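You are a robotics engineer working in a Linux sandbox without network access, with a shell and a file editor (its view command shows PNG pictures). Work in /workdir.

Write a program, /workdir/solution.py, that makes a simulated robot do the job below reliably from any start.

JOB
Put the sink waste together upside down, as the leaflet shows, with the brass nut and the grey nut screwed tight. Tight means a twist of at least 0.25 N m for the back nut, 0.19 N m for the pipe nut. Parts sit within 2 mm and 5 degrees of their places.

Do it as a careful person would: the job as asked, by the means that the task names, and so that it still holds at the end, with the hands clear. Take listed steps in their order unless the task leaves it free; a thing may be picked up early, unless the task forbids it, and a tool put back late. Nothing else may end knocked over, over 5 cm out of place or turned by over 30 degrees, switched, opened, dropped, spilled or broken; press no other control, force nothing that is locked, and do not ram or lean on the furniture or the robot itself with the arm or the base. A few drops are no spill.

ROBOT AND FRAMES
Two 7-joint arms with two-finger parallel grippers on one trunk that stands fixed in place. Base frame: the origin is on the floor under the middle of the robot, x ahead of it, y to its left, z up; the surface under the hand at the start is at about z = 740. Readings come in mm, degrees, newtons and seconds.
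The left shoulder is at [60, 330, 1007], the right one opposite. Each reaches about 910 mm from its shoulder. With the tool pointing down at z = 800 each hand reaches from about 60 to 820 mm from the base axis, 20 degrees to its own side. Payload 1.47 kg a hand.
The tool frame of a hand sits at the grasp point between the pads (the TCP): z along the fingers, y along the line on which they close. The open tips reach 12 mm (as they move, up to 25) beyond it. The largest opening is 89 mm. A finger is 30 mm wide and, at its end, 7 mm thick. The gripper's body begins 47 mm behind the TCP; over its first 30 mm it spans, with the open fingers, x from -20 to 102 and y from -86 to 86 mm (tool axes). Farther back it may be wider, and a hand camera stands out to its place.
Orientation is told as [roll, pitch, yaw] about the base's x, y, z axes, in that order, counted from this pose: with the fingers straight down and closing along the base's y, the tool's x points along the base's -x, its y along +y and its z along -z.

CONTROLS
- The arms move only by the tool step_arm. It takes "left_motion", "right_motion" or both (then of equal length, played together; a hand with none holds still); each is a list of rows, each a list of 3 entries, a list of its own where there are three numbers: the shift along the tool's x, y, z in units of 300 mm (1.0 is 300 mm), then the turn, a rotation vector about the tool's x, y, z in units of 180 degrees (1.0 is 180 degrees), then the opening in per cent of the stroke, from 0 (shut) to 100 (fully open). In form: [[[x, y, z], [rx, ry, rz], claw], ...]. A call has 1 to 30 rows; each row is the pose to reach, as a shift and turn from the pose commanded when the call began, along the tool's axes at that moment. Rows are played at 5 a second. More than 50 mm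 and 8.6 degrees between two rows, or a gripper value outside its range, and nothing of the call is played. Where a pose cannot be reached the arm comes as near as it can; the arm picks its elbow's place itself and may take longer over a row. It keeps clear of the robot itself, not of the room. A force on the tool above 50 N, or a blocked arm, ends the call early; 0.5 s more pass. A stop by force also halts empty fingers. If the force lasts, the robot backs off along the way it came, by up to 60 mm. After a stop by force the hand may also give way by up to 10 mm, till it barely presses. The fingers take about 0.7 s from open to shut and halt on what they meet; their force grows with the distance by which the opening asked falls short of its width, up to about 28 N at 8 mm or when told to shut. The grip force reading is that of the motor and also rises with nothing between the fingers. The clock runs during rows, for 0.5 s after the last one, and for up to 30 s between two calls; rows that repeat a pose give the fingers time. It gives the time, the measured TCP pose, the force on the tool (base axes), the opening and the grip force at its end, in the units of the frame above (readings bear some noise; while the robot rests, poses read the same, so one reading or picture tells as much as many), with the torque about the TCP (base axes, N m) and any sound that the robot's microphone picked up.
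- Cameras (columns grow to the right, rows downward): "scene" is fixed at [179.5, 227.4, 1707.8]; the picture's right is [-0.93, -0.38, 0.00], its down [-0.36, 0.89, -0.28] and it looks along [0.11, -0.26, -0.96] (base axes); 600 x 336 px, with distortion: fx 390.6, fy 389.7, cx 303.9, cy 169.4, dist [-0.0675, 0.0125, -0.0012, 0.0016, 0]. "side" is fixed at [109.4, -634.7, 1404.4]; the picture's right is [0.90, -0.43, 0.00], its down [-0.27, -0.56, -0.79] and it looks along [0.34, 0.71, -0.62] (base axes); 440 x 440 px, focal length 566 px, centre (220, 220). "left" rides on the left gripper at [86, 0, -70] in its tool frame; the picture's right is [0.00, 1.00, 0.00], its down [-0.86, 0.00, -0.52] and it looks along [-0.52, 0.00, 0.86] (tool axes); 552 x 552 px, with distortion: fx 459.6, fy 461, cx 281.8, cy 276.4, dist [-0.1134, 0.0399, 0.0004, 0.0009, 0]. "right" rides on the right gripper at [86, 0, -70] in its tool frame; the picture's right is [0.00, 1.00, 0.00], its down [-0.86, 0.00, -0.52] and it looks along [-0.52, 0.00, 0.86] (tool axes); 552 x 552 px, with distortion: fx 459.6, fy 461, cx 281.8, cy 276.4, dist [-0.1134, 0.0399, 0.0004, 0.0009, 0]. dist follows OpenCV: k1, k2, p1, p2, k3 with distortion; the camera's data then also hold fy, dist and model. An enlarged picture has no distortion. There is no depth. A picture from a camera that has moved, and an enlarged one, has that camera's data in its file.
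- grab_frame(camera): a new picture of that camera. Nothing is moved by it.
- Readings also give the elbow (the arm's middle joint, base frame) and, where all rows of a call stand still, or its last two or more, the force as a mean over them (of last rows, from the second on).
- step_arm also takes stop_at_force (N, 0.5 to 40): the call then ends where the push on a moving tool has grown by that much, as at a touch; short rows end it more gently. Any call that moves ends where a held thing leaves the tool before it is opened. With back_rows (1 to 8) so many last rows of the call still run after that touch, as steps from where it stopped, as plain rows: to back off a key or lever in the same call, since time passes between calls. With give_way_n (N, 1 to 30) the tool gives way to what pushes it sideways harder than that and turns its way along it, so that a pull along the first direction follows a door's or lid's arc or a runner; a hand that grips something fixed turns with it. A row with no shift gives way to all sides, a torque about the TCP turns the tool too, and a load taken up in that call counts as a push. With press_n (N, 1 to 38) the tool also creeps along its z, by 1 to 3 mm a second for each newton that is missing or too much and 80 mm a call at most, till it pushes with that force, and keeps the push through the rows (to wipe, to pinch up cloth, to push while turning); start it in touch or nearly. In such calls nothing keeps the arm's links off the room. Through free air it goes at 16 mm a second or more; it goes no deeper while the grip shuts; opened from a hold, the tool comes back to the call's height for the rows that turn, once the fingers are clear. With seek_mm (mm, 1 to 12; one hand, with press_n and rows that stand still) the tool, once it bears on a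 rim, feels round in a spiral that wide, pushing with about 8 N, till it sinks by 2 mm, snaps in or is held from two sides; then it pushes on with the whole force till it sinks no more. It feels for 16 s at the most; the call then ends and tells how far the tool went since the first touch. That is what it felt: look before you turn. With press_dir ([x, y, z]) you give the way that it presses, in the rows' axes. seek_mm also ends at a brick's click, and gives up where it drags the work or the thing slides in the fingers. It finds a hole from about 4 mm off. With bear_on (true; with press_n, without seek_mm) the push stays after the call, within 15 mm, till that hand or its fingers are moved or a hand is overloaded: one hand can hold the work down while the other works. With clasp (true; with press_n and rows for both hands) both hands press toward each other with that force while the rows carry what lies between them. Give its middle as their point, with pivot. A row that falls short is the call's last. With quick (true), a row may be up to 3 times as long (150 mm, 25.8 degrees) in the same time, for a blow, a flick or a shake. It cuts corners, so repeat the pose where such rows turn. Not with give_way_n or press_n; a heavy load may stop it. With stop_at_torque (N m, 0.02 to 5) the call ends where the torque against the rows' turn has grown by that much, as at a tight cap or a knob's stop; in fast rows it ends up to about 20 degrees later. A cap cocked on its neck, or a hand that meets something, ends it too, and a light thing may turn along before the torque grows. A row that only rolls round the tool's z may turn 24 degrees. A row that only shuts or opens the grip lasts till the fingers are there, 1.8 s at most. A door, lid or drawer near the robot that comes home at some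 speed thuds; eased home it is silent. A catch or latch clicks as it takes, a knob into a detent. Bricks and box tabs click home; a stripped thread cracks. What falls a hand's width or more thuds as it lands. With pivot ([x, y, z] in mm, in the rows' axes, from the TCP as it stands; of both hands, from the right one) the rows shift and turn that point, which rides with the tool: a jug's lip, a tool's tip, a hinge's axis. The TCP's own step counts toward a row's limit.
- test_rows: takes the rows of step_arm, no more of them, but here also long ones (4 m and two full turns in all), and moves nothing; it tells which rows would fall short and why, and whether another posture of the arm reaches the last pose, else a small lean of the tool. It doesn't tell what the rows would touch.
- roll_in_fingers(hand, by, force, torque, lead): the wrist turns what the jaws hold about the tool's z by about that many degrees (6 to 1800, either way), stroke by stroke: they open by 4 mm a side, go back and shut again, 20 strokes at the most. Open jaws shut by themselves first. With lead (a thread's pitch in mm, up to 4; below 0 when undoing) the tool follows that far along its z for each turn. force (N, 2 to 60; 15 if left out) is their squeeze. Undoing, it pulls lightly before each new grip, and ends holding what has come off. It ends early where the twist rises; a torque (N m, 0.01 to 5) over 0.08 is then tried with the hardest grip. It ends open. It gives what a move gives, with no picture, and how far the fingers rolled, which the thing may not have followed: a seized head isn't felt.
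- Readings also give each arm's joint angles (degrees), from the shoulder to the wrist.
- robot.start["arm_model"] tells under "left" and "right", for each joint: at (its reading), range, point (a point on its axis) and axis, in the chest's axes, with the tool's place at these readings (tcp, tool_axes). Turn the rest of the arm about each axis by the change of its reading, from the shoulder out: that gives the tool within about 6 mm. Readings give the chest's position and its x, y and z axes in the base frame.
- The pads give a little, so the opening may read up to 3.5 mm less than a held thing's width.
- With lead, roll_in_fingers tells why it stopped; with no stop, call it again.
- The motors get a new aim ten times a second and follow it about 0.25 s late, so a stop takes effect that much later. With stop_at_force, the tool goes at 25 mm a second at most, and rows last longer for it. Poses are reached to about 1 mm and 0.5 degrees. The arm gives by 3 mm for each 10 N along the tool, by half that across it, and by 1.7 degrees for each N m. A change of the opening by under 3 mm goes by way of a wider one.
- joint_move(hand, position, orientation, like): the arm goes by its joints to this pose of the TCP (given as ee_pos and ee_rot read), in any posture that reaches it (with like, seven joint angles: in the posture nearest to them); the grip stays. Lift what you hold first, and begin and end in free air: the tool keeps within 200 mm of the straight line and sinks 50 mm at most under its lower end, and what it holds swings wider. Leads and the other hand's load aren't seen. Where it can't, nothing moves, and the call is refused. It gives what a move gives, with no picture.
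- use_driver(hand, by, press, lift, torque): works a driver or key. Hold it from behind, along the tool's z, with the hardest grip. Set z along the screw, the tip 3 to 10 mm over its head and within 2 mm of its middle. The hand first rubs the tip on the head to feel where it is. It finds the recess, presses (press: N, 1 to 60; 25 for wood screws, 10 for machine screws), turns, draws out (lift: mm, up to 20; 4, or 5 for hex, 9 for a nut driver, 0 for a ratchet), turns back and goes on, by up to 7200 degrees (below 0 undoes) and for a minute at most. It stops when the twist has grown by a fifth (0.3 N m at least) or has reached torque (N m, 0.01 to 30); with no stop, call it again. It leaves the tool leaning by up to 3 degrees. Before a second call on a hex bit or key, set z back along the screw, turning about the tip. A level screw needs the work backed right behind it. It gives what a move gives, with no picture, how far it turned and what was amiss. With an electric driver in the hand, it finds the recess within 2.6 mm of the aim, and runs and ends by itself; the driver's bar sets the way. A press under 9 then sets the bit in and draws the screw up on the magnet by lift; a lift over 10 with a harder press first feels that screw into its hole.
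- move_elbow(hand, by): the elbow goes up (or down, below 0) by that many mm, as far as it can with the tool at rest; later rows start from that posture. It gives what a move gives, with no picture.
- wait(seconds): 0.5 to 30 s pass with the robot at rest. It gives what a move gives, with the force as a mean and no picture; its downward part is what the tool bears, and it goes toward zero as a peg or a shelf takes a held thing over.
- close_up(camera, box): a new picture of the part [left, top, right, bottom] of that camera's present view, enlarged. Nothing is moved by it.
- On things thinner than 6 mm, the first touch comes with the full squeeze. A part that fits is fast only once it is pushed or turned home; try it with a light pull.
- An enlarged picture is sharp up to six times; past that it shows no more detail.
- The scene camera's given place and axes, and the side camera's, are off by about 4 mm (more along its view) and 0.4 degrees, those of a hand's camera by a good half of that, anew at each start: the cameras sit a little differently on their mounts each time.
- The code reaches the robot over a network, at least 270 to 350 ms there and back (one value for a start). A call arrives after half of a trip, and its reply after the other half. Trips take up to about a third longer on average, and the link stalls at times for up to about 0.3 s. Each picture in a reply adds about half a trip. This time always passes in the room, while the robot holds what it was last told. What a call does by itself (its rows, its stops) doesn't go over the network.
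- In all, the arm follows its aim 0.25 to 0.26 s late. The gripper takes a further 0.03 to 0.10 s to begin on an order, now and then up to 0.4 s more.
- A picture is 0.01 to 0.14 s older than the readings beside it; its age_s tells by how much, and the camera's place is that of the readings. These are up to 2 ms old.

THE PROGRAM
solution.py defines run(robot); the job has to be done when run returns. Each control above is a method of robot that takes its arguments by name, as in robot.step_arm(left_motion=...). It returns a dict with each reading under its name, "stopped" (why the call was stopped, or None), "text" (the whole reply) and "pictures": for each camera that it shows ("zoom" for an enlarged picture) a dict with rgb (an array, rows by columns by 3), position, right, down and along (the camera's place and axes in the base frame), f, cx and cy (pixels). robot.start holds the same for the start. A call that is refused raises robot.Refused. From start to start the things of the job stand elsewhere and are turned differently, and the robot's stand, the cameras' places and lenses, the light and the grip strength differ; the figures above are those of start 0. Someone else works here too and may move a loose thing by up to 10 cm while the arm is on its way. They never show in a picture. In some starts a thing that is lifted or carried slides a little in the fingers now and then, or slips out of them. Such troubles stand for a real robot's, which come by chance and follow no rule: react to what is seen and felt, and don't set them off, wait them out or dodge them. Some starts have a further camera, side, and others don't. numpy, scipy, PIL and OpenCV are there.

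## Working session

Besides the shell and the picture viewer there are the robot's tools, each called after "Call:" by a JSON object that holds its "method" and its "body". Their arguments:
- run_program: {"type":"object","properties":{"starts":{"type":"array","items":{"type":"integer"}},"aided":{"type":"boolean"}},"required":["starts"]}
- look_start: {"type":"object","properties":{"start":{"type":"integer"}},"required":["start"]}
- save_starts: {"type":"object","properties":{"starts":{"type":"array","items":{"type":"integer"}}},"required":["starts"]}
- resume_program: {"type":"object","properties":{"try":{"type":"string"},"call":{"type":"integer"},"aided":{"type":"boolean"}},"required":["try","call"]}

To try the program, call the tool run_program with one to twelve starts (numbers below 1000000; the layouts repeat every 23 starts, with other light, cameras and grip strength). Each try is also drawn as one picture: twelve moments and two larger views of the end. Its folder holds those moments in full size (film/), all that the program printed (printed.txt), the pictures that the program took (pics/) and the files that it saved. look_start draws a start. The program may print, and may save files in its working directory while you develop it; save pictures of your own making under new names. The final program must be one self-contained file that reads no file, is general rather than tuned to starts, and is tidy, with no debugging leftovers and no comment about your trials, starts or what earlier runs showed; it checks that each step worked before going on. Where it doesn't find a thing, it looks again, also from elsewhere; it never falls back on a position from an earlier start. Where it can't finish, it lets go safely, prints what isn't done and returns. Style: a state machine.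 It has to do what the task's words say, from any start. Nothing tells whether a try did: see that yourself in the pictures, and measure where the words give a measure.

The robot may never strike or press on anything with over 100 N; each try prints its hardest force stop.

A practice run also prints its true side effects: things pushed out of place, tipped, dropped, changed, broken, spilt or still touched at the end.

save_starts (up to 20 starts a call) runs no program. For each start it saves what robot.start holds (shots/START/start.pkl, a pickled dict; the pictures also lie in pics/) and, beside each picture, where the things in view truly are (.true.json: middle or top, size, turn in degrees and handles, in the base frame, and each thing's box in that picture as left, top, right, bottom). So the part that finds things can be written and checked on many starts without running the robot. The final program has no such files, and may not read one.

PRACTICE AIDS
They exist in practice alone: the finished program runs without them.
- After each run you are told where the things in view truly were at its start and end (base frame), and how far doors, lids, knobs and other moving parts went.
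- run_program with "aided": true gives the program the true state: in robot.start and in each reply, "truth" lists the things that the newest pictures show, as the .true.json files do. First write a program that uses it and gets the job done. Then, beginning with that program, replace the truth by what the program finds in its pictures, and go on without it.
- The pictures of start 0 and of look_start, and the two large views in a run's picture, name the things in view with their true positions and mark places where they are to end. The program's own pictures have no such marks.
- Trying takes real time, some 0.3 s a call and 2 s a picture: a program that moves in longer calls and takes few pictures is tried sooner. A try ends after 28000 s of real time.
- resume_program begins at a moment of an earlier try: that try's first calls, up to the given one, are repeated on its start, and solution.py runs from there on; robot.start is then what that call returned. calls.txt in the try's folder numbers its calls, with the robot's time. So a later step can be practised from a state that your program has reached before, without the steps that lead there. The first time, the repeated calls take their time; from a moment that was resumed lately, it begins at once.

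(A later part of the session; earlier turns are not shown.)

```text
truly, at the end (base frame, mm): rubber washer middle [583.0, -104.0, 753.0], turned -56.0 degrees; fibre washer middle [583.0, -105.0, 758.0], turned -57.0 degrees; collar seal middle [583.0, -105.0, 794.0], turned -132.0 degrees; tail pipe middle [582.0, -105.0, 843.0], turned -168.0 degrees; trap nut middle [582.0, -105.0, 819.0], turned 26.0 degrees; cone seal middle [582.0, -105.0, 820.0], turned -78.0 degrees; back nut middle [583.0, -105.0, 767.0], turned -3.0 degrees; pipe nut middle [583.0, -105.0, 796.0], turned 83.0 degrees; divider middle [590.0, -650.0, 774.0], turned 0.0 degrees
                                                                                                                                                                                                                                                                                                                                                                                                                                                                                                                                                                                                                                                                                                                                                                                                                                                                                                                                                                                                                                                                                                                                                                                                                                                                                                                                                                                                                                                                                                                                                                                                                                                                                                                                                                                                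                                                                                                                                                                                                                                                                                                                                                                                                                                                                                                                                                                                                                                                                                                                                                                      
END t 1061.5 stack 9 tight 2

start 119: the program ran to its end; ended at 946 s after 385 calls; force stops 0; side effects: none; picture: runs/034_start119/film.png
truly, at the start (base frame, mm): rubber washer middle [430.0, 175.0, 758.0], turned -90.0 degrees; fibre washer middle [335.0, 175.0, 758.0], turned -90.0 degrees; collar seal middle [283.0, -49.0, 755.0], turned 109.0 degrees; tail pipe middle [464.0, -54.0, 795.0], turned 36.0 degrees; trap nut middle [468.0, -202.0, 758.0], turned -66.0 degrees; cone seal middle [351.0, -162.0, 755.0], turned -26.0 degrees; back nut middle [425.0, 87.0, 755.0], turned -90.0 degrees; pipe nut middle [262.0, -176.0, 758.0], turned 12.0 degrees; sink waste middle [380.0, -10.0, 771.0], turned -90.0 degrees; parts board middle [380.0, -10.0, 748.0], turned -90.0 degrees; teal cloth middle [383.0, 334.0, 758.0]; leaflet middle [660.0, -46.0, 873.0], turned -95.0 degrees; orange towel middle [624.0, 346.0, 760.0]; linen tray middle [480.0, -390.0, 763.0], turned -90.0 degrees
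truly, at the end (base frame, mm): rubber washer middle [381.0, -9.0, 753.0], turned -140.0 degrees; fibre washer middle [383.0, -8.0, 758.0], turned -140.0 degrees; collar seal middle [383.0, -9.0, 794.0], turned 2.0 degrees; tail pipe middle [382.0, -8.0, 843.0], turned -9.0 degrees; trap nut middle [383.0, -9.0, 819.0], turned -117.0 degrees; cone seal middle [382.0, -8.0, 820.0], turned 17.0 degrees; back nut middle [382.0, -8.0, 767.0], turned -145.0 degrees; pipe nut middle [382.0, -8.0, 796.0], turned 9.0 degrees; divider middle [390.0, -550.0, 774.0], turned 0.0 degrees; divider middle [390.0, -595.0, 774.0], turned 0.0 degrees; divider middle [390.0, -640.0, 774.0], turned 0.0 degrees; slotted block middle [390.0, -595.0, 749.0], turned 0.0 degrees; teal cloth middle [383.0, 334.0, 758.0]; linen tray middle [480.0, -390.0, 763.0], turned -90.0 degrees
                                                                                                                                                                                                                                                                                                                                                                                                                                                                                                                                                                                                                                                                                                                                                                                                                                                                                                                                                                                                                                                                                                                                                                                                                                                                                                                                                                                                                                                                                                                                                                                      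                                                                                                                                                                                                                                                                                                                                                                                                                                                                                                                                                                                                                                                                                                                                                                                                                                                                                                                                                                                 
END t 946.0 stack 9 tight 2
```

```bash
cd /workdir; grep -H "Setback\|Not done" runs/034*/printed.txt | cut -c1-170; sed -n '/STATE approach pipe nut/,$p' runs/034_start113/printed.txt | grep -v "^ *$" | cut -c1-220 | head -50; cat /tmp/m/drop1.txt
```

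```text
runs/034_start108/printed.txt:Setback: the fibre washer has left the fingers
runs/034_start112/printed.txt:Setback: the pipe nut sticks on its way down
runs/034_start113/printed.txt:Setback: the left hand was stopped on its way
runs/034_start113/printed.txt:Setback: the pipe nut is not to be seen
runs/034_start113/printed.txt:Setback: the pipe nut is not to be seen
runs/034_start113/printed.txt:Setback: the pipe nut is not to be seen
runs/034_start113/printed.txt:Setback: the pipe nut is not to be seen
runs/034_start113/printed.txt:Setback: the pipe nut is not to be seen
runs/034_start113/printed.txt:Setback: the pipe nut is not to be seen
runs/034_start113/printed.txt:Setback: the pipe nut is not to be seen
runs/034_start113/printed.txt:Setback: the pipe nut is not to be seen
runs/034_start113/printed.txt:Setback: the pipe nut is not to be seen
runs/034_start113/printed.txt:Setback: the pipe nut is not to be seen
runs/034_start113/printed.txt:Not done: the pipe nut is not on; the trap nut is not on; the cone seal is not on; the pipe nut is not tight
runs/034_start114/printed.txt:Setback: joint_move was refused: it found no way there; nothing moved
runs/034_start115/printed.txt:Setback: the right hand was stopped on its way
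runs/034_start118/printed.txt:Setback: the left hand was stopped on its way
runs/034_start118/printed.txt:Setback: the left hand was stopped on its way
runs/034_start118/printed.txt:Setback: the left hand was stopped on its way
runs/034_start118/printed.txt:Setback: the left hand was stopped on its way
runs/034_start118/printed.txt:Setback: the left hand was stopped on its way
runs/034_start118/printed.txt:Setback: the left hand was stopped on its way
runs/034_start119/printed.txt:Setback: the left hand was stopped on its way
runs/034_start119/printed.txt:Setback: the left hand was stopped on its way
runs/034_start119/printed.txt:Setback: the left hand was stopped on its way
STATE approach pipe nut t430.7 cpu79
      l step_12 t437.1 [388.5, -185.6, 912.0] [-0.2, -0.1, 165.1] F [0.5, -0.5, -0.9] T [0.04, -0.05, -0.01] g 69.0 0.0 q [43, 31, 18, 84, -10, 65, 48]   
      l step_5 t442.0 [387.3, -186.1, 814.3] [-0.2, -0.1, 165.1] F [0.0, 0.0, -0.4] T [0.01, 0.02, -0.04] g 69.0 0.1 q [44, 38, 16, 90, -12, 53, 50]   _force=10.00
    SEE v51 pipe nut 0.84 [ 387.8 -186.8  760.8] tilt 0.1 
STATE grasp pipe nut t442.0 cpu80
      l step_4 t444.3 [387.9, -186.7, 800.9] [0.3, -0.1, 165.1] F [-0.5, -0.3, -0.9] T [0.01, 0.02, -0.01] g 69.0 0.1 q [44, 39, 16, 91, -12, 51, 50]   
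      l step_6 t446.3 [387.8, -186.6, 780.3] [-0.2, -0.1, 165.1] F [0.4, -0.1, 0.7] T [-0.02, -0.04, -0.02] g 69.0 0.0 q [45, 41, 15, 91, -13, 49, 50]   _force=6.00
      l step_3 t448.5 [387.9, -186.8, 780.7] [-0.2, -0.1, 165.1] F [0.2, 0.03, 0.26] T [0.0, 0.0, -0.01] g 52.4 27.4 q [45, 41, 15, 91, -13, 49, 50]   
STATE align pipe nut t448.5 cpu80
      l step_12 t451.1 [423.4, -117.2, 888.3] [0.2, 0.5, 176.9] F [2.3, 0.4, 1.9] T [-0.06, 0.21, -0.01] g 0.2 23.0 q [38, 24, 14, 98, -7, 57, 52] STOP8 the held thing left the tool ['heard: thud'] 
Setback: the left hand was stopped on its way
STATE recover pipe nut t451.1 cpu81
      l step_3 t453.2 [420.0, -119.1, 885.4] [0.0, 0.1, 176.5] F [-0.07, 0.0, 0.28] T [0.01, 0.0, 0.04] g 69.7 0.1 q [38, 25, 15, 98, -7, 57, 52]   
STATE find_stack pipe nut t453.2 cpu81
      l step_13 t457.1 [447.6, -31.8, 970.5] [-0.3, 30.5, -150.5] F [-0.33, 0.29, 0.06] T [-0.01, -0.01, 0.01] g 88.8 0.2 q [48, 9, 6, 109, -35, 63, 101]   
      l step_3 t458.5 [449.9, -30.6, 972.0] [-0.4, 31.2, -150.0] F [0.18, 0.18, 0.06] T [-0.02, 0.0, 0.02] g 88.8 0.2 q [48, 9, 6, 109, -36, 63, 102]   
    SEE v53 back nut 0.81 [482.3  -7.9 768.4] tilt 0.0 
STATE check pipe nut t458.5 cpu82
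      l step_7 t462.5 [516.1, -9.4, 930.6] [-0.1, 0.2, -179.9] F [-0.4, -0.4, 0.6] T [0.0, 0.0, 0.01] g 88.8 0.1 q [29, 20, 8, 96, -3, 63, 39]   
    SEE v54 pipe nut 0.23 [483.  -6. 802.] tilt 1.2 
STATE find_part pipe nut t462.5 cpu82
      l step_7 t466.0 [397.3, -128.0, 964.2] [0.0, 31.3, -149.9] F [-0.7, -0.3, -0.1] T [0.01, -0.05, -0.01] g 88.8 0.0 q [59, 20, 7, 94, -35, 72, 109]   
    SEE v56 pipe nut 0.34 [518.   59.1 762.4] tilt 2.4 
      l step_10 t472.5 [387.9, 130.4, 973.4] [-0.1, 31.0, -119.9] F [-0.1, -0.1, 0.3] T [-0.05, 0.0, 0.03] g 88.8 0.3 q [48, -10, 0, 129, -30, 73, 120]   
    SEE v58 pipe nut 0.30 [364.8  62.1 754.7] tilt 14.5 
      l step_6 t478.9 [530.8, 127.3, 971.7] [0.1, 31.1, -119.8] F [-0.6, 0.3, 0.5] T [0.0, 0.0, 0.04] g 88.8 0.0 q [40, 9, -5, 108, -32, 69, 109]   
      l step_6 t482.7 [520.0, -19.7, 970.9] [-0.2, 31.3, -150.2] F [-0.2, -0.9, -0.2] T [0.02, 0.02, 0.0] g 88.8 0.1 q [45, 15, 1, 102, -36, 60, 95]   
      l step_6 t486.6 [374.7, -2.5, 973.4] [-0.3, 31.1, 179.9] F [0.1, -0.1, -0.1] T [0.01, -0.01, 0.02] g 88.8 0.1 q [53, -13, 2, 136, -37, 44, 80]   
      l joint0 t491.1 [383.6, -201.8, 973.0] [-0.1, 31.0, -150.1] F [0.1, 1.1, -0.2] T [-0.01, -0.01, 0.01] g 88.8 0.1 q [69, 34, 0, 72, -31, 80, 107]   
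      l step_6 t495.2 [520.1, -175.3, 971.9] [0.1, 30.9, -179.7] F [0.2, 0.1, -0.2] T [-0.04, -0.02, -0.02] g 88.8 0.2 q [52, 29, 2, 84, -33, 52, 72]   
Setback: the pipe nut is not to be seen
STATE recover pipe nut t495.2 cpu96
STATE find_stack pipe nut t495.2 cpu96
      l step_7 t499.3 [452.4, -30.7, 971.4] [0.4, 31.0, -149.8] F [-0.4, -0.4, -0.2] T [0.03, -0.01, 0.03] g 88.8 0.1 q [55, 9, -1, 109, -35, 62, 101]   
    SEE v65 back nut 0.79 [482.4  -8.2 768.4] tilt 0.0 
STATE check pipe nut t499.3 cpu96
      l step_7 t503.3 [500.1, 19.0, 930.5] [0.1, 0.0, -120.1] F [-0.3, 0.2, -0.5] T [0.03, 0.02, 0.0] g 88.8 0.0 q [40, 14, -5, 104, 1, 60, 94]   
    SEE v66 pipe nut 0.24 [483.   -8.3 799.8] tilt 2.4 
STATE survey pipe nut t503.3 cpu97
      l step_7 t506.6 [398.9, 130.1, 973.6] [0.0, 31.1, -90.1] F [0.2, 0.0, 0.9] T [0.0, 0.02, -0.01] g 88.8 0.1 q [49, 1, -5, 115, -21, 86, 139]   
    SEE v68 cone seal 0.88 [366.4  64.3 751.8] tilt 13.5 
      l step_6 t512.9 [531.8, 143.6, 973.9] [-0.1, 31.2, -119.8] F [0.6, -0.1, 0.1] T [0.05, 0.0, 0.02] g 88.8 0.1 q [42, 8, -8, 110, -32, 68, 108]   
      l step_7 t518.1 [512.7, -34.4, 973.7] [0.0, 31.2, -120.0] F [-0.1, 0.2, 0.5] T [0.01, 0.01, 0.0] g 88.8 0.1 q [54, 29, -5, 78, -26, 83, 115]   
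      l step_6 t523.0 [391.4, -59.8, 973.3] [0.1, 31.1, -120.0] F [-0.3, 0.0, 0.0] T [0.01, 0.03, -0.01] g 88.8 0.0 q [62, 19, 0, 92, -26, 85, 127]   
    SEE v72 pipe nut 0.30 [361.1  59.9 757.2] tilt 15.3 
      l step_7 t530.8 [402.4, -214.3, 973.1] [0.0, 31.2, -149.7] F [0.4, -0.7, 0.1] T [-0.04, -0.01, 0.01] g 88.8 0.0 q [66, 39, 3, 64, -33, 83, 105]   
    SEE v74 trap nut 0.79 [ 536.4 -212.5  759.1] tilt 1.0 
      l joint0 t537.7 [528.5, -144.8, 972.2] [-0.1, 31.1, 150.0] F [0.4, 0.1, 0.4] T [-0.03, 0.04, -0.01] g 88.8 0.1 q [45, 19, 1, 102, -18, 29, 30]   
STATE find_part pipe nut t537.7 cpu114
      l step_6 t541.7 [387.7, -107.5, 965.8] [0.1, 31.1, 180.0] F [0.0, 0.3, -0.8] T [0.02, -0.03, 0.03] g 88.8 0.0 q [63, 5, -2, 117, -37, 47, 85]   
== 0 L0 ok t704 cpu55 approaches 11 setdowns 0 ['drop fibre washer 1', 'drop pipe nut 1', 'move trap nut', 'move cone seal'] [('insert', 'left hand hits fibre washer'), ('insert', 'left hand hits rubber washer')]
     Setback: the fibre washer has left the fingers
     Setback: the right hand was stopped on its way
== 1 L1 ok t651 cpu44 approaches 11 setdowns 0 ['move rubber washer', 'move rubber washer', 'move rubber washer', 'move cone seal'] 
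== 2 L2 ok t693 cpu52 approaches 12 setdowns 0 ['move pipe nut', 'move tail pipe', 'move tail pipe', 'drop pipe nut 1'] 
     Setback: the left hand was stopped on its way
== 3 L3 FAIL t220 cpu24 approaches 12 setdowns 0 ['move rubber washer'] 
     Setback: there is no way to take the rubber washer
     Setback: there is no way to take the rubber washer
     Setback: there is no way to take the rubber washer
     Setback: there is no way to take the rubber washer
     Setback: there is no way to take the rubber washer
     Setback: there is no way to take the rubber washer
     Setback: there is no way to take the rubber washer
     Setback: there is no way to take the rubber washer
     Setback: there is no way to take the rubber washer
     Setback: there is no way to take the rubber washer
     Setback: there is no way to take the rubber washer
     Not done: the rubber washer is not on; the fibre washer is not on; the back nut is not on; the collar seal is not on; the tail pipe is not on; the pipe nut is not on; the trap nut is not on; the cone seal is not on; the back nut is not tight; the pipe nut is not tight
== 4 L4 ok t655 cpu51 approaches 10 setdowns 0 ['drop collar seal 1', 'drop tail pipe 1', 'move pipe nut', 'move trap nut'] 
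     Setback: the left hand was stopped on its way
== 5 L5 ok t666 cpu91 approaches 11 setdowns 0 ['drop rubber washer 1', 'move tail pipe', 'move cone seal', 'drop cone seal 1'] 
     Setback: the left hand was stopped on its way
     Setback: the cone seal has left the fingers
== 6 L6 ok t684 cpu110 approaches 10 setdowns 0 ['move pipe nut', 'drop trap nut 1', 'move cone seal'] [('insert', 'right hand hits trap nut')]
     Setback: the trap nut has left the fingers
== 7 L7 ok t706 cpu411 approaches 11 setdowns 0 ['move rubber washer', 'drop rubber washer 1', 'drop back nut 1', 'move pipe nut'] [('insert', 'left hand hits rubber washer')]
     Setback: the rubber washer has left the fingers
     Setback: the left hand was stopped on its way
== 8 L8 ok t643 cpu452 approaches 10 setdowns 0 ['move back nut', 'move trap nut'] 
== 9 L9 ok t649 cpu182 approaches 10 setdowns 0 ['move pipe nut', 'move pipe nut', 'move trap nut', 'move trap nut'] 
== 10 L10 ok t655 cpu105 approaches 10 setdowns 0 ['move trap nut', 'move cone seal'] 
== 11 L11 ok t617 cpu72 approaches 9 setdowns 0 ['move trap nut'] 
== 12 L12 ok t641 cpu74 approaches 10 setdowns 0 ['drop back nut 1', 'move trap nut', 'move cone seal'] 
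     Setback: the left hand was stopped on its way
== 13 L13 ok t685 cpu58 approaches 12 setdowns 0 ['move pipe nut', 'drop pipe nut 1', 'move trap nut', 'move trap nut'] 
     Setback: the left hand was stopped on its way
== 14 L14 FAIL t227 cpu19 approaches 11 setdowns 0 ['drop rubber washer 1'] 
     Setback: the left hand was stopped on its way
     Setback: there is no way to take the rubber washer
     Setback: there is no way to take the rubber washer
     Setback: there is no way to take the rubber washer
     Setback: there is no way to take the rubber washer
     Setback: there is no way to take the rubber washer
     Setback: there is no way to take the rubber washer
     Setback: there is no way to take the rubber washer
     Setback: there is no way to take the rubber washer
     Setback: there is no way to take the rubber washer
     Setback: there is no way to take the rubber washer
     Not done: the rubber washer is not on; the fibre washer is not on; the back nut is not on; the collar seal is not on; the tail pipe is not on; the pipe nut is not on; the trap nut is not on; the cone seal is not on; the back nut is not tight; the pipe nut is not tight
== 15 L15 FAIL t419 cpu41 approaches 16 setdowns 0 ['drop tail pipe -0'] 
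     Setback: the right hand was stopped on its way
     Setback: there is no way to take the tail pipe
     Setback: there is no way to take the tail pipe
     Setback: there is no way to take the tail pipe
     Setback: there is no way to take the tail pipe
     Setback: there is no way to take the tail pipe
     Setback: there is no way to take the tail pipe
     Setback: there is no way to take the tail pipe
     Setback: there is no way to take the tail pipe
     Setback: there is no way to take the tail pipe
     Setback: there is no way to take the tail pipe
     Not done: the tail pipe is not on; the pipe nut is not on; the trap nut is not on; the cone seal is not on; the pipe nut is not tight
== 16 L16 FAIL t276 cpu28 approaches 15 setdowns 0 ['move rubber washer', 'move fibre washer'] 
     Setback: there is no way to take the fibre washer
     Setback: there is no way to take the fibre washer
     Setback: there is no way to take the fibre washer
     Setback: there is no way to take the fibre washer
     Setback: there is no way to take the fibre washer
     Setback: there is no way to take the fibre washer
     Setback: there is no way to take the fibre washer
     Setback: there is no way to take the fibre washer
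     Setback: there is no way to take the fibre washer
     Setback: there is no way to take the fibre washer
     Setback: there is no way to take the fibre washer
     Not done: the fibre washer is not on; the back nut is not on; the collar seal is not on; the tail pipe is not on; the pipe nut is not on; the trap nut is not on; the cone seal is not on; the back nut is not tight; the pipe nut is not tight
== 17 L17 FAIL t552 cpu62 approaches 11 setdowns 4 ['drop tail pipe 1'] 
     Setback: the right hand was stopped on its way
     Setback: the tail pipe is not to be seen in the fingers
     Setback: the tail pipe is not to be seen in the fingers
     Setback: the tail pipe is not to be seen in the fingers
     Setback: the tail pipe is not to be seen in the fingers
     Setback: the tail pipe is not to be seen in the fingers
     Setback: the tail pipe is not to be seen in the fingers
     Setback: the tail pipe is not to be seen in the fingers
     Setback: the tail pipe is not to be seen in the fingers
     Setback: the tail pipe is not to be seen in the fingers
     Setback: the tail pipe is not to be seen in the fingers
     Not done: the tail pipe is not on; the pipe nut is not on; the trap nut is not on; the cone seal is not on; the pipe nut is not tight
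== 18 L18 ok t618 cpu56 approaches 9 setdowns 0 ['move pipe nut'] 
== 19 L19 ok t636 cpu51 approaches 9 setdowns 0 ['move cone seal'] 
== 20 L20 ok t626 cpu61 approaches 10 setdowns 0 ['drop rubber washer 1', 'move tail pipe', 'move trap nut', 'move trap nut'] [('insert', 'left hand hits rubber washer'), ('insert', 'left hand in the floor')]
     Setback: the rubber washer has left the fingers
== 21 L21 ok t636 cpu51 approaches 9 setdowns 0 ['move trap nut'] 
== 22 L22 ok t712 cpu57 approaches 11 setdowns 0 ['move fibre washer', 'drop tail pipe -0', 'move trap nut', 'drop trap nut 1'] [('grasp', 'held collar seal in the ground 7'), ('insert', 'right hand hits trap nut')]
     Setback: the right hand was stopped on its way
     Setback: the trap nut has left the fingers
```

View /workdir/runs/034_start113/film.png

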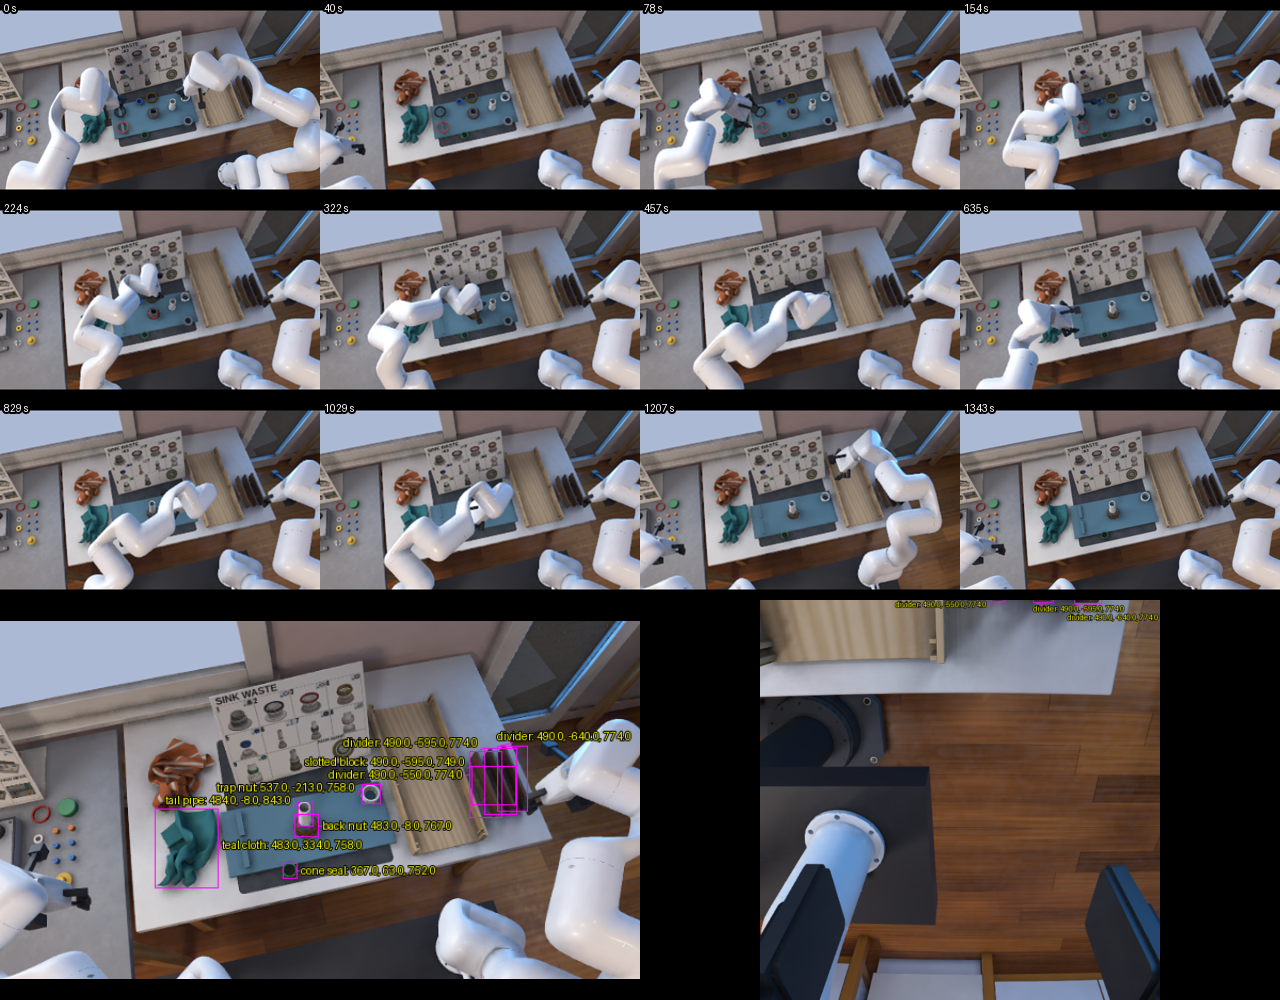

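```bash
cd /workdir; for s in 108 115 118 119; do echo "=== $s"; grep -B4 -A0 "Setback" runs/034_start$s/printed.txt | cut -c1-230; done
```

```text
=== 108
      r step_5 t219.2 [428.2, -9.3, 819.2] [-0.2, -0.4, -135.0] F [0.4, -0.1, -0.1] T [-0.02, 0.01, 0.01] g 68.0 27.9 q [49, 16, -8, 123, 3, 41, -6]   
      r step_18 t220.6 [430.1, -9.5, 816.3] [-0.6, -0.2, -135.0] F [0.5, 0.3, -2.9] T [0.0, 0.04, -0.02] g 41.6 28.3 q [48, 16, -8, 123, 4, 40, -7] STOP4 the held thing left the tool  _force=7.00
      r step_3 t222.0 [430.0, -9.8, 817.9] [-0.6, -0.2, -135.0] F [-0.5, 0.1, -2.9] T [0.02, -0.02, 0.0] g 41.6 28.1 q [48, 16, -8, 123, 4, 41, -7]   
      r step_18 t224.0 [431.5, -9.3, 814.7] [-0.6, -0.2, -135.0] F [0.4, 0.0, -0.2] T [-0.06, -0.08, 0.02] g 41.6 27.9 q [48, 16, -8, 122, 4, 40, -7] STOP6 TOUCH  _force=7.00
Setback: the fibre washer has left the fingers
=== 115
      r step_4 t227.0 [334.4, 175.8, 776.7] [0.0, 0.0, -90.3] F [0.7, 0.2, 0.1] T [0.0, -0.03, -0.05] g 83.9 0.0 q [58, 34, 3, 102, -2, 43, -26]   _force=6.00
      r step_3 t229.1 [334.6, 175.8, 777.1] [0.1, 0.0, -90.4] F [0.03, -0.07, 0.45] T [-0.02, -0.04, -0.01] g 68.0 27.7 q [58, 34, 2, 102, -2, 43, -26]   
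STATE align fibre washer t229.1 cpu76
      r step_11 t231.6 [348.8, 142.0, 826.7] [0.2, 0.0, -98.9] F [0.2, -0.5, 0.3] T [0.07, 0.08, 0.02] g 0.0 21.6 q [59, 25, 0, 107, 0, 47, -22] STOP6 the held thing left the tool  
Setback: the right hand was stopped on its way
=== 118
STATE tighten back nut t371.2 cpu84
      l step_3 t372.7 [581.6, -109.0, 783.6] [0.0, 0.0, -110.0] F [2.6, -1.8, 17.3] T [-0.09, -0.19, -0.01] g 61.9 27.4 q [39, 54, 1, 64, -1, 60, 110]   
      l step_3 t374.1 [581.5, -108.9, 783.5] [0.1, 0.0, -110.0] F [5.0, -2.1, 24.1] T [-0.08, -0.23, 0.04] g 61.9 27.9 q [39, 54, 1, 64, -1, 60, 110]   
      l step_3 t376.1 [581.2, -108.6, 783.6] [0.0, 0.0, -109.9] F [0.3, 0.8, 1.0] T [0.0, -0.05, 0.0] g 61.9 28.0 q [39, 54, 1, 65, -1, 60, 110] STOP3 the arm was blocked  
Setback: the left hand was stopped on its way
--
      l step_2 t415.6 [582.3, -107.5, 783.5] [0.0, 0.1, -139.7] F [-1.0, 1.4, 1.4] T [-0.09, -0.12, -0.02] g 61.9 28.3 q [37, 54, 4, 65, -4, 60, 82]   
      l step_4 t417.2 [581.5, -107.4, 783.4] [0.0, 0.1, -139.6] F [4.3, -4.0, 12.6] T [0.29, 0.23, -0.02] g 61.9 28.1 q [37, 54, 4, 65, -4, 60, 82]   
      l step_3 t418.7 [581.2, -107.2, 783.3] [0.0, -0.1, -139.6] F [2.8, -0.1, 28.8] T [-0.39, -0.39, -0.1] g 61.9 27.7 q [37, 54, 4, 65, -4, 60, 82]   
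      l step_3 t420.6 [580.6, -106.8, 783.6] [0.0, -0.1, -139.6] F [-1.9, 2.1, 2.5] T [-0.07, -0.06, -0.01] g 61.9 28.4 q [37, 54, 4, 65, -4, 60, 82] STOP3 the arm was blocked  
Setback: the left hand was stopped on its way
--
STATE tighten back nut t453.3 cpu90
      l step_3 t454.8 [581.4, -107.8, 783.7] [0.0, 0.0, -120.2] F [2.8, -3.6, 16.0] T [0.02, 0.08, -0.02] g 61.6 27.7 q [40, 54, 0, 65, 0, 60, 99]   
      l step_2 t456.0 [581.0, -107.5, 783.6] [0.0, 0.0, -120.2] F [2.0, -1.3, 24.0] T [-0.29, -0.54, 0.01] g 61.6 27.4 q [40, 54, 0, 65, 0, 60, 99]   
      l step_3 t457.9 [580.5, -107.0, 783.4] [0.0, 0.0, -120.2] F [-0.4, 0.8, 1.3] T [-0.04, -0.02, 0.0] g 61.6 27.7 q [40, 54, 0, 65, 0, 59, 99] STOP3 the arm was blocked  
Setback: the left hand was stopped on its way
--
STATE tighten back nut t500.9 cpu93
      l step_3 t502.4 [581.3, -107.4, 783.5] [0.0, -0.3, -89.9] F [4.5, -2.3, 15.8] T [-0.01, -0.09, -0.04] g 61.6 27.6 q [41, 54, -2, 65, 2, 59, 128]   
      l step_2 t503.6 [581.2, -107.3, 783.4] [0.1, -0.4, -89.9] F [3.1, -2.4, 24.4] T [0.02, 0.14, -0.01] g 61.6 28.5 q [41, 54, -2, 66, 2, 59, 128]   
      l step_3 t505.5 [580.8, -106.9, 783.4] [0.0, -0.3, -89.8] F [1.0, 0.0, 0.1] T [-0.03, 0.03, 0.03] g 61.6 28.3 q [41, 54, -2, 66, 2, 59, 128] STOP3 the arm was blocked  
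Setback: the left hand was stopped on its way
--
STATE tighten back nut t552.3 cpu96
      l step_3 t553.8 [581.3, -105.3, 783.4] [0.1, -0.1, -100.1] F [2.8, -2.8, 18.9] T [0.09, 0.5, -0.11] g 62.1 27.9 q [40, 54, -1, 66, 1, 59, 119]   
      l step_3 t555.2 [581.0, -105.0, 783.4] [0.0, -0.1, -100.1] F [2.6, -2.3, 24.3] T [-0.02, 0.15, 0.2] g 62.1 27.9 q [40, 54, -1, 66, 1, 59, 118]   
      l step_3 t557.2 [580.9, -104.9, 783.5] [0.0, 0.1, -100.1] F [0.6, 0.7, 1.0] T [0.0, 0.14, -0.04] g 62.1 28.0 q [41, 54, -1, 66, 1, 59, 118] STOP3 the arm was blocked  
Setback: the left hand was stopped on its way
--
STATE tighten back nut t592.5 cpu99
      l step_3 t594.0 [581.4, -104.7, 784.2] [0.2, 0.1, -120.2] F [4.0, -4.4, 15.2] T [-0.11, -0.23, -0.02] g 60.9 28.3 q [40, 53, -1, 66, 1, 59, 99]   
      l step_3 t595.4 [581.3, -104.6, 783.7] [0.0, 0.2, -120.2] F [3.9, -3.7, 22.1] T [-0.4, -0.44, 0.03] g 60.9 27.3 q [40, 54, -1, 66, 1, 59, 99]   
      l step_3 t597.3 [580.1, -103.3, 783.7] [0.0, 0.1, -120.3] F [-0.3, 0.8, 0.2] T [-0.02, 0.07, -0.02] g 60.9 27.7 q [40, 53, -1, 67, 1, 59, 98] STOP3 the arm was blocked  
Setback: the left hand was stopped on its way
=== 119
      l step_6 t753.0 [467.3, -201.7, 778.8] [0.0, 0.0, 44.9] F [0.0, -0.1, 0.2] T [0.0, 0.0, -0.02] g 68.8 0.1 q [50, 52, 3, 70, -2, 57, -81]   _force=6.00
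      l step_3 t754.9 [467.3, -201.8, 779.2] [0.0, 0.0, 45.4] F [-0.16, -0.15, -0.05] T [-0.01, 0.0, 0.01] g 53.5 27.7 q [50, 52, 3, 70, -2, 57, -80]   
STATE align trap nut t754.9 cpu97
      l step_13 t758.0 [433.9, -109.4, 907.7] [-0.7, -0.5, 23.9] F [1.4, 1.5, 2.6] T [-0.08, 0.12, -0.03] g 0.0 20.5 q [44, 23, 6, 96, -3, 59, -104] STOP10 the held thing left the tool  
Setback: the left hand was stopped on its way
--
      l step_6 t794.1 [466.1, -195.9, 779.9] [0.1, 0.2, 0.2] F [0.6, 0.0, 0.0] T [-0.02, -0.03, 0.01] g 69.0 0.0 q [51, 51, 0, 72, 0, 56, -127]   _force=6.00
      l step_3 t796.3 [466.1, -195.8, 779.6] [0.1, 0.2, 0.2] F [0.2, 0.09, 0.12] T [0.0, 0.03, 0.01] g 53.8 27.8 q [51, 51, 0, 72, 0, 56, -127]   
STATE align trap nut t796.3 cpu102
      l step_13 t799.6 [422.3, -76.3, 926.3] [-0.7, 0.1, 36.8] F [2.0, 0.5, 2.0] T [0.01, 0.13, -0.01] g 0.0 22.2 q [54, 15, -6, 103, 2, 59, -96] STOP11 the held thing left the tool  
Setback: the left hand was stopped on its way
--
      l step_5 t834.9 [470.6, -217.3, 780.3] [-0.4, 0.1, 74.9] F [0.0, -0.7, -1.1] T [0.02, -0.01, -0.03] g 68.9 0.1 q [52, 55, 0, 64, 0, 59, -51]   _force=6.00
      l step_3 t837.0 [470.7, -217.3, 780.6] [-0.4, 0.1, 75.0] F [-0.01, 0.09, -0.09] T [-0.04, -0.02, 0.01] g 53.5 27.5 q [52, 55, 0, 64, 0, 59, -51]   
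STATE align trap nut t837.0 cpu109
      l step_14 t840.8 [414.7, -22.8, 948.9] [-1.3, 0.0, 36.1] F [0.0, 0.4, 2.2] T [-0.06, 0.1, -0.02] g 0.3 16.4 q [37, 6, 7, 113, 0, 59, -98] STOP14 the held thing left the tool ['heard: thud'] 
Setback: the left hand was stopped on its way
```

```bash
cd /workdir; for s in 112 114; do echo "=== $s"; grep -B12 -A6 "Setback" runs/034_start$s/printed.txt | cut -c1-250;  done; grep -H -i "over 50\|above 50\|force on the tool [^c]" runs/034*/printed.txt | cut -c1-330; grep -c "heard" runs/034*/printed.txt
```

```text
=== 112
      l step_3 t517.1 [434.9, -29.1, 780.9] [0.2, 0.1, -135.0] F [0.15, 0.01, 0.04] T [0.03, -0.01, -0.01] g 53.5 27.8 q [30, 25, 13, 117, -9, 38, 95]   
STATE align pipe nut t517.1 cpu105
      l step_10 t520.4 [521.0, -64.2, 963.3] [0.2, 0.1, -149.8] F [0.3, -0.3, -0.2] T [-0.02, -0.03, -0.01] g 53.5 27.5 q [28, 27, 15, 81, -7, 71, 75]   
    SEE v58 pipe nut 0.82 [520.5 -64.  942.9] tilt 0.2 
    SEE v58 tail pipe 0.67 [533.8 -59.  842.7] tilt 0.0 
STATE insert pipe nut t520.4 cpu106
      l step_6 t523.1 [533.3, -59.0, 927.0] [0.2, 0.1, -149.7] F [-0.3, 0.6, 0.7] T [0.02, 0.03, -0.02] g 53.5 28.0 q [28, 30, 14, 83, -8, 67, 74]   
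      l step_30 t526.8 [536.0, -60.7, 902.2] [0.2, 0.1, -150.2] F [0.4, -0.8, 0.7] T [0.04, 0.0, 0.01] g 53.5 28.1 q [28, 32, 14, 84, -8, 64, 74] STOP14 TOUCH  _force=7.00
      l step_3 t528.2 [536.2, -60.8, 903.1] [0.2, 0.1, -150.2] F [-0.2, 0.2, -0.4] T [0.0, 0.02, -0.01] g 53.5 28.0 q [28, 32, 14, 84, -8, 64, 74]   
      l step_25 t530.3 [535.2, -60.9, 902.2] [0.2, 0.1, -150.2] F [0.4, 0.2, -0.1] T [0.02, -0.01, -0.02] g 53.5 27.6 q [28, 32, 14, 84, -8, 64, 74] STOP5 TOUCH  _force=7.00
      l step_1 t547.7 [535.7, -61.3, 902.0] [0.1, 0.2, -150.8] F [-0.78, 0.29, 7.7] T [0.07, 0.11, 0.01] g 53.5 27.8 q [29, 32, 13, 84, -8, 64, 73]  ['the left tool went since the first touch: [0.3, -0.2, -0.2]'] ress_n=10.00 eek_mm=3.00
      l step_2 t548.9 [536.1, -60.3, 902.2] [0.1, 0.1, -149.9] F [-0.9, -1.6, 3.5] T [0.01, 0.07, 0.0] g 53.5 28.1 q [29, 32, 13, 84, -8, 64, 74]   
Setback: the pipe nut sticks on its way down
STATE recover pipe nut t548.9 cpu106
STATE find_stack pipe nut t548.9 cpu106
      l step_10 t552.0 [496.0, -57.2, 970.9] [-0.1, 30.8, -179.1] F [0.1, -0.1, 0.4] T [-0.01, -0.04, -0.03] g 53.5 28.1 q [36, 9, 12, 113, -37, 43, 73]   
      l step_3 t553.4 [494.3, -57.4, 972.6] [-0.1, 30.8, 180.0] F [-0.11, -0.07, -0.03] T [0.01, 0.03, 0.02] g 53.5 27.8 q [35, 8, 12, 113, -37, 42, 72]   
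    SEE v60 back nut 0.35 [532.7 -57.5 768.9] tilt 0.0 
    SEE v60 back nut 0.32 [532.9 -57.5 766.9] tilt 0.0 
=== 114
      r step_8 t582.8 [427.4, 48.9, 886.2] [0.1, 0.0, -30.2] F [0.06, -0.07, 0.31] T [0.04, 0.0, 0.02] g 88.5 0.1 q [44, 15, 1, 110, 0, 53, -103]   
    SEE v64 collar seal 0.77 [437.1  43.3 794.9] tilt 0.1 
STATE approach tail pipe t582.8 cpu105
      r step_10 t590.7 [271.7, 17.5, 874.9] [-0.1, -16.5, 0.0] F [-0.1, 0.3, 0.3] T [-0.01, 0.0, 0.03] g 48.6 0.0 q [52, -8, 11, 144, -21, 38, -99]   
      r step_3 t593.6 [270.3, 17.1, 828.8] [-0.2, -16.4, 0.0] F [0.3, 0.2, 1.0] T [0.0, -0.01, 0.02] g 48.6 0.1 q [51, -1, 11, 146, -29, 30, -92]   _force=10.00
    SEE v65 tail pipe 0.85 [277.5  17.5 758.7] tilt 93.5 
STATE grasp tail pipe t593.6 cpu108
      r step_4 t596.1 [269.6, 17.4, 814.4] [0.1, -18.8, -0.1] F [0.0, 0.0, -0.1] T [-0.01, -0.02, -0.02] g 48.6 0.0 q [51, 0, 12, 147, -37, 28, -84]   
      r step_11 t599.3 [270.2, 17.7, 772.2] [-0.1, -18.3, 0.0] F [-0.3, 0.1, 0.4] T [0.01, 0.02, 0.03] g 48.6 0.1 q [51, 8, 10, 145, -48, 23, -74]   _force=6.00
      r step_3 t601.1 [270.2, 17.8, 772.3] [-0.1, -18.3, 0.0] F [-0.04, 0.03, 0.04] T [-0.04, 0.02, -0.02] g 31.1 27.2 q [51, 8, 10, 145, -48, 23, -74]   
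STATE align tail pipe t601.1 cpu108
      r step_8 t604.0 [269.3, 17.5, 930.3] [0.1, -18.4, 0.0] F [-0.03, 0.02, 0.2] T [0.0, 0.0, 0.02] g 31.1 26.8 q [55, -14, 10, 141, -19, 46, -101]   
Setback: joint_move was refused: it found no way there; nothing moved
STATE recover tail pipe t604.0 cpu109
STATE find_stack tail pipe t604.0 cpu109
      r step_9 t607.2 [461.8, 22.3, 974.0] [0.3, 31.1, -29.6] F [-0.3, 0.5, 0.6] T [0.02, -0.03, 0.04] g 31.1 26.2 q [36, 24, -8, 86, 29, 88, -128]   
    SEE v67 back nut 0.00 None None 
    SEE v67 back nut 0.00 None None 
    SEE v67 back nut 0.00 None None 
runs/034_start112/printed.txt:      l step_11 t409.4 [531.7, -58.2, 783.8] [0.0, 0.2, -120.9] F [0.1, 1.0, 2.4] T [0.07, 0.11, -0.05] g 60.5 27.8 q [35, 39, 5, 91, -4, 48, 101] STOP5 the force on the tool passed its limit at 50 N (the readings are from after the stop)  torque=0.50
runs/034_start114/printed.txt:      r step_6 t444.1 [432.0, 37.3, 783.6] [0.0, -0.1, -61.6] F [-1.6, -1.4, 0.3] T [0.0, -0.07, 0.0] g 60.7 27.0 q [51, 25, -7, 116, 4, 38, -77] STOP3 the force on the tool passed its limit at 50 N (the readings are from after the stop)  torque=0.31
runs/034_start108/printed.txt:0
runs/034_start109/printed.txt:0
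runs/034_start110/printed.txt:0
runs/034_start111/printed.txt:0
runs/034_start112/printed.txt:0
runs/034_start113/printed.txt:1
runs/034_start114/printed.txt:0
runs/034_start115/printed.txt:0
runs/034_start116/printed.txt:0
runs/034_start117/printed.txt:0
runs/034_start118/printed.txt:0
runs/034_start119/printed.txt:1
```

```bash
cd /workdir; grep -A14 "STATE tighten" runs/034_start118/printed.txt | tail -32 | cut -c1-210; echo; grep "SEE.*\(waste\|back nut\|tail pipe\|collar\)\|STATE" runs/034_start109/printed.txt | awk '/STATE approach rubber/{f=1} f' | grep -v "STATE \(approach\|grasp\|align\|insert\)" | cut -c1-100
```

```text
--
STATE tighten back nut t638.5 cpu102
      l step_3 t640.0 [581.0, -102.3, 783.6] [0.0, 0.1, -109.8] F [2.2, -2.4, 15.2] T [-0.43, -0.75, 0.08] g 61.5 27.9 q [42, 53, -4, 66, 4, 59, 108]   
      l step_3 t641.5 [580.3, -101.6, 783.4] [0.0, 0.0, -109.8] F [0.1, -0.6, 28.1] T [-0.31, -0.54, -0.03] g 61.5 27.8 q [42, 53, -4, 67, 4, 59, 107]   
      l step_3 t642.9 [580.2, -101.5, 783.4] [0.0, 0.1, -109.8] F [0.9, 0.8, 35.9] T [-0.31, -0.5, 0.0] g 61.5 27.7 q [42, 53, -4, 67, 4, 59, 107]   
      l step_11 t647.5 [580.7, -101.2, 783.5] [0.0, 0.1, -139.0] F [3.3, -1.6, 32.6] T [-0.53, -0.41, 0.21] g 61.5 28.1 q [39, 53, 0, 67, 0, 59, 81]   torque=0.50
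      l step_5 t649.3 [581.8, -103.1, 783.6] [0.0, 0.1, -139.0] F [0.0, 0.7, 0.3] T [-0.05, -0.11, 0.03] g 61.5 27.9 q [39, 53, 0, 66, 0, 59, 81]   
      l step_4 t650.9 [580.6, -102.8, 783.6] [0.0, 0.1, -139.1] F [-0.8, 0.3, 21.8] T [-0.39, -0.29, 0.0] g 61.5 28.2 q [39, 53, 0, 67, 0, 59, 81]   
      l step_3 t652.4 [580.1, -102.3, 783.5] [0.0, -0.1, -139.0] F [1.5, -1.4, 28.0] T [0.63, 0.43, -0.06] g 61.5 28.1 q [39, 53, 0, 67, 0, 59, 81]   
      l step_3 t653.9 [579.8, -102.1, 783.2] [0.0, -0.1, -138.9] F [0.6, 1.3, 41.8] T [-0.05, -0.01, 0.31] g 61.5 27.1 q [39, 53, 0, 67, 0, 59, 81]   
      l step_2 t655.2 [579.8, -102.1, 783.2] [0.0, 0.1, -138.9] F [-1.7, 2.9, 38.3] T [-0.1, -0.01, 0.17] g 61.5 27.9 q [39, 53, 0, 67, 0, 59, 81]   
      l step_6 t656.5 [579.0, -102.2, 783.4] [0.0, 0.2, -139.9] F [-1.4, 0.9, 2.1] T [0.14, 0.1, 0.06] g 61.5 28.0 q [39, 53, 0, 67, 0, 58, 80] STOP2 TORQUE  torque=0.31
      l step_2 t657.7 [582.5, -103.3, 783.5] [0.0, 0.1, -139.9] F [-1.9, 0.5, 3.9] T [0.23, 0.22, 0.0] g 61.5 28.1 q [39, 54, 0, 66, 0, 59, 80]   
      l step_4 t659.6 [582.6, -102.3, 785.8] [0.0, 0.2, -139.8] F [1.2, -0.6, 0.0] T [0.02, 0.02, 0.01] g 78.1 0.2 q [39, 53, 0, 66, 0, 59, 80]   
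STATE check back nut t659.6 cpu102
      l step_14 t663.7 [583.2, -89.3, 868.1] [0.0, 0.1, -89.8] F [0.13, -0.07, 0.08] T [-0.03, 0.02, 0.0] g 89.0 0.0 q [44, 46, -8, 65, 6, 68, 125]   
--
STATE tighten pipe nut t947.8 cpu127
      r step_8 t951.0 [579.0, -103.7, 846.1] [-0.1, 43.0, 160.0] F [0.11, -0.13, 0.14] T [0.05, 0.02, -0.04] g 36.7 0.0 q [49, 19, -20, 123, -71, 26, 114]   
      r step_3 t952.5 [580.2, -101.6, 845.1] [-0.2, 43.0, 160.0] F [0.01, 0.18, -0.14] T [-0.02, -0.04, -0.01] g 36.7 0.0 q [49, 20, -20, 122, -71, 26, 114]   
      r step_3 t953.9 [580.0, -102.0, 841.6] [-0.2, 43.0, 160.0] F [-0.3, 0.4, 0.6] T [0.0, -0.02, 0.01] g 36.7 0.1 q [49, 20, -20, 122, -72, 26, 115]   
      r step_8 t956.0 [579.7, -101.5, 837.7] [0.4, 43.1, 159.9] F [0.4, 0.0, 0.6] T [-0.01, 0.01, -0.04] g 36.7 0.1 q [49, 21, -20, 122, -71, 27, 115] STOP6 TOUCH  _force=5.00
      r step_4 t957.6 [579.8, -102.3, 837.3] [-0.3, 43.3, 159.8] F [5.5, 1.2, 22.2] T [0.0, -0.3, 0.01] g 37.5 2.2 q [49, 21, -21, 122, -73, 26, 116]   
      r step_3 t959.0 [579.6, -102.5, 837.2] [-0.5, 43.5, 159.6] F [7.1, 0.3, 32.7] T [-0.1, -0.32, 0.09] g 37.5 2.7 q [49, 21, -21, 122, -73, 26, 117]   
      r step_2 t960.3 [579.5, -102.5, 837.1] [-0.4, 43.6, 159.7] F [7.4, 1.7, 34.5] T [-0.01, -0.41, 0.1] g 37.8 3.7 q [49, 21, -21, 122, -73, 26, 117]   
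      r step_11 t963.3 [579.4, -100.8, 837.4] [-0.3, 43.5, 146.2] F [-0.6, 0.2, 1.9] T [-0.04, 0.05, 0.03] g 36.7 0.5 q [51, 24, -18, 117, -60, 38, 117] STOP6 TORQUE  torque=0.38
      r step_2 t964.5 [580.4, -100.6, 837.3] [0.1, 42.9, 146.4] F [-1.7, 0.7, 2.9] T [0.01, -0.01, 0.02] g 36.7 0.1 q [50, 24, -17, 117, -59, 38, 116]   
      r step_4 t966.3 [580.0, -100.9, 836.9] [-0.3, 43.3, 146.2] F [3.2, 0.3, 27.7] T [-0.15, -0.22, 0.09] g 37.2 1.5 q [50, 24, -18, 117, -59, 38, 117]   
      r step_2 t967.6 [579.9, -101.0, 836.8] [-0.3, 43.3, 146.1] F [3.8, -0.1, 33.6] T [-0.15, -0.27, 0.11] g 37.6 2.9 q [50, 24, -18, 117, -60, 38, 117]   
      r step_6 t968.8 [579.8, -101.2, 837.2] [-0.1, 43.5, 146.0] F [-2.1, -1.8, 2.7] T [-0.09, 0.1, -0.06] g 37.1 1.2 q [50, 24, -18, 117, -60, 38, 117] STOP2 TORQUE  torque=0.24
      r step_2 t970.0 [580.1, -101.4, 837.4] [-0.2, 42.8, 145.8] F [-0.4, -0.8, 3.7] T [-0.06, -0.03, 0.0] g 37.1 0.7 q [50, 24, -17, 117, -59, 38, 116]   
      r step_4 t972.1 [580.3, -100.9, 839.2] [-0.3, 42.8, 145.8] F [0.2, 0.1, 0.1] T [0.0, 0.0, -0.03] g 68.8 0.0 q [50, 24, -17, 117, -58, 38, 116]   

    SEE v37 sink waste 0.65 [380.1  90.4 771.3] tilt 0.0 
STATE check rubber washer t180.1 cpu63
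    SEE v40 sink waste 0.70 [379.1  89.5 771.5] tilt 0.0 
STATE check rubber washer t234.4 cpu71
    SEE v43 sink waste 0.75 [381.7  86.1 771.4] tilt 0.0 
STATE check fibre washer t279.3 cpu78
    SEE v45 back nut 0.77 [425.  186.9 755.7] tilt 1.2 
    SEE v46 back nut 0.75 [393.9  94.8 822.4] tilt 0.2 
    SEE v46 sink waste 0.79 [381.8  86.2 771.3] tilt 0.0 
STATE check back nut t313.6 cpu81
    SEE v47 back nut 0.80 [379.6  85.1 777. ] tilt 1.2 
STATE reach_nut back nut t317.9 cpu82
    SEE v48 sink waste 0.75 [379.4  85.4 771.3] tilt 0.0 
STATE screw back nut t336.6 cpu83
STATE tighten back nut t421.7 cpu83
STATE check back nut t439.1 cpu83
STATE check_nut back nut t444.0 cpu83
    SEE v49 back nut 0.73 [380.8  87.6 768.9] tilt 0.0 
    SEE v50 collar seal 0.82 [462.5  91.9 755.7] tilt 0.2 
    SEE v51 collar seal 0.81 [380.9  88.1 824.3] tilt 0.2 
    SEE v51 sink waste 0.78 [381.2  87.2 771. ] tilt 0.0 
STATE check collar seal t468.7 cpu86
    SEE v52 collar seal 0.84 [381.   85.4 794.6] tilt 0.4 
    SEE v53 tail pipe 0.83 [259.3 -81.5 787.4] tilt 0.5 
    SEE v54 tail pipe 0.86 [388.6  73.6 869.9] tilt 0.3 
    SEE v54 tail pipe 0.78 [388.5  73.9 870. ] tilt 0.2 
    SEE v54 collar seal 0.74 [381.2  85.3 794.4] tilt 0.0 
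STATE check tail pipe t526.8 cpu95
    SEE v55 tail pipe 0.50 [378.5  84.5 852.2] tilt 1.5 
    SEE v56 tail pipe 0.84 [379.5  76.3 843.6] tilt 0.4 
    SEE v57 tail pipe 0.86 [379.7  76.4 843.6] tilt 0.4 
    SEE v58 tail pipe 0.84 [374.3  71.1 891.3] tilt 0.9 
    SEE v58 tail pipe 0.61 [374.1  71.5 891.7] tilt 0.1 
    SEE v58 collar seal 0.21 [376.1  83.8 790.7] tilt 0.0 
    SEE v58 collar seal 0.23 [376.6  85.  794.9] tilt 0.0 
    SEE v58 collar seal 0.24 [382.6  85.6 792.6] tilt 0.0 
    SEE v58 collar seal 0.23 [382.5  86.2 794.9] tilt 0.0 
    SEE v58 collar seal 0.20 [379.6  89.7 797.5] tilt 0.0 
    SEE v58 collar seal 0.21 [379.6  89.1 794.9] tilt 0.0 
    SEE v58 collar seal 0.20 [371.2  90.7 796.1] tilt 0.0 
    SEE v58 collar seal 0.19 [371.3  90.4 794.9] tilt 0.0 
    SEE v58 collar seal 0.21 [369.6  84.2 795.4] tilt 0.0 
    SEE v58 collar seal 0.20 [369.6  84.1 794.9] tilt 0.0 
    SEE v58 collar seal 0.20 [370.9  78.5 793.1] tilt 0.0 
    SEE v58 collar seal 0.21 [370.8  79.  794.9] tilt 0.0 
    SEE v58 collar seal 0.48 [379.5  78.8 795.4] tilt 0.0 
    SEE v58 collar seal 0.48 [379.5  78.7 794.9] tilt 0.0 
    SEE v59 tail pipe 0.83 [378.5  65.6 890.7] tilt 0.4 
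    SEE v59 tail pipe 0.83 [378.5  65.6 890.7] tilt 0.4 
    SEE v59 collar seal 0.48 [379.9  79.  796.8] tilt 0.0 
    SEE v59 collar seal 0.49 [379.8  78.6 794.9] tilt 0.0 
    SEE v59 collar seal 0.27 [388.   78.6 794.7] tilt 0.0 
    SEE v59 collar seal 0.27 [388.   78.7 794.9] tilt 0.0 
    SEE v59 collar seal 0.25 [382.5  86.2 794.8] tilt 0.0 
    SEE v59 collar seal 0.25 [382.5  86.3 794.9] tilt 0.0 
    SEE v59 collar seal 0.23 [377.   85.7 793.1] tilt 0.0 
    SEE v59 collar seal 0.23 [377.2  86.2 794.9] tilt 0.0 
    SEE v59 collar seal 0.35 [371.5  77.9 793.5] tilt 0.0 
    SEE v59 collar seal 0.33 [371.5  78.3 794.9] tilt 0.0 
    SEE v59 collar seal 0.24 [374.   71.9 794.6] tilt 0.0 
    SEE v59 collar seal 0.24 [374.   72.  794.9] tilt 0.0 
    SEE v59 collar seal 0.72 [380.   75.9 794.7] tilt 0.0 
STATE check tail pipe t564.3 cpu106
    SEE v60 tail pipe 0.85 [380.8  75.4 843.7] tilt 0.4 
    SEE v62 tail pipe 0.77 [380.8  75.3 844.2] tilt 0.0 
STATE check pipe nut t602.6 cpu110
STATE reach_nut pipe nut t607.2 cpu110
    SEE v64 tail pipe 0.86 [380.5  75.8 843.8] tilt 0.0 
STATE screw pipe nut t623.3 cpu111
STATE tighten pipe nut t754.7 cpu112
STATE check pipe nut t778.8 cpu112
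STATE check_nut pipe nut t785.3 cpu112
    SEE v67 tail pipe 0.84 [380.6  72.9 843.8] tilt 0.0 
STATE check trap nut t821.3 cpu116
    SEE v70 tail pipe 0.85 [380.6  72.  843.6] tilt 0.0 
STATE check cone seal t861.4 cpu119
STATE finish cone seal t866.3 cpu119
```

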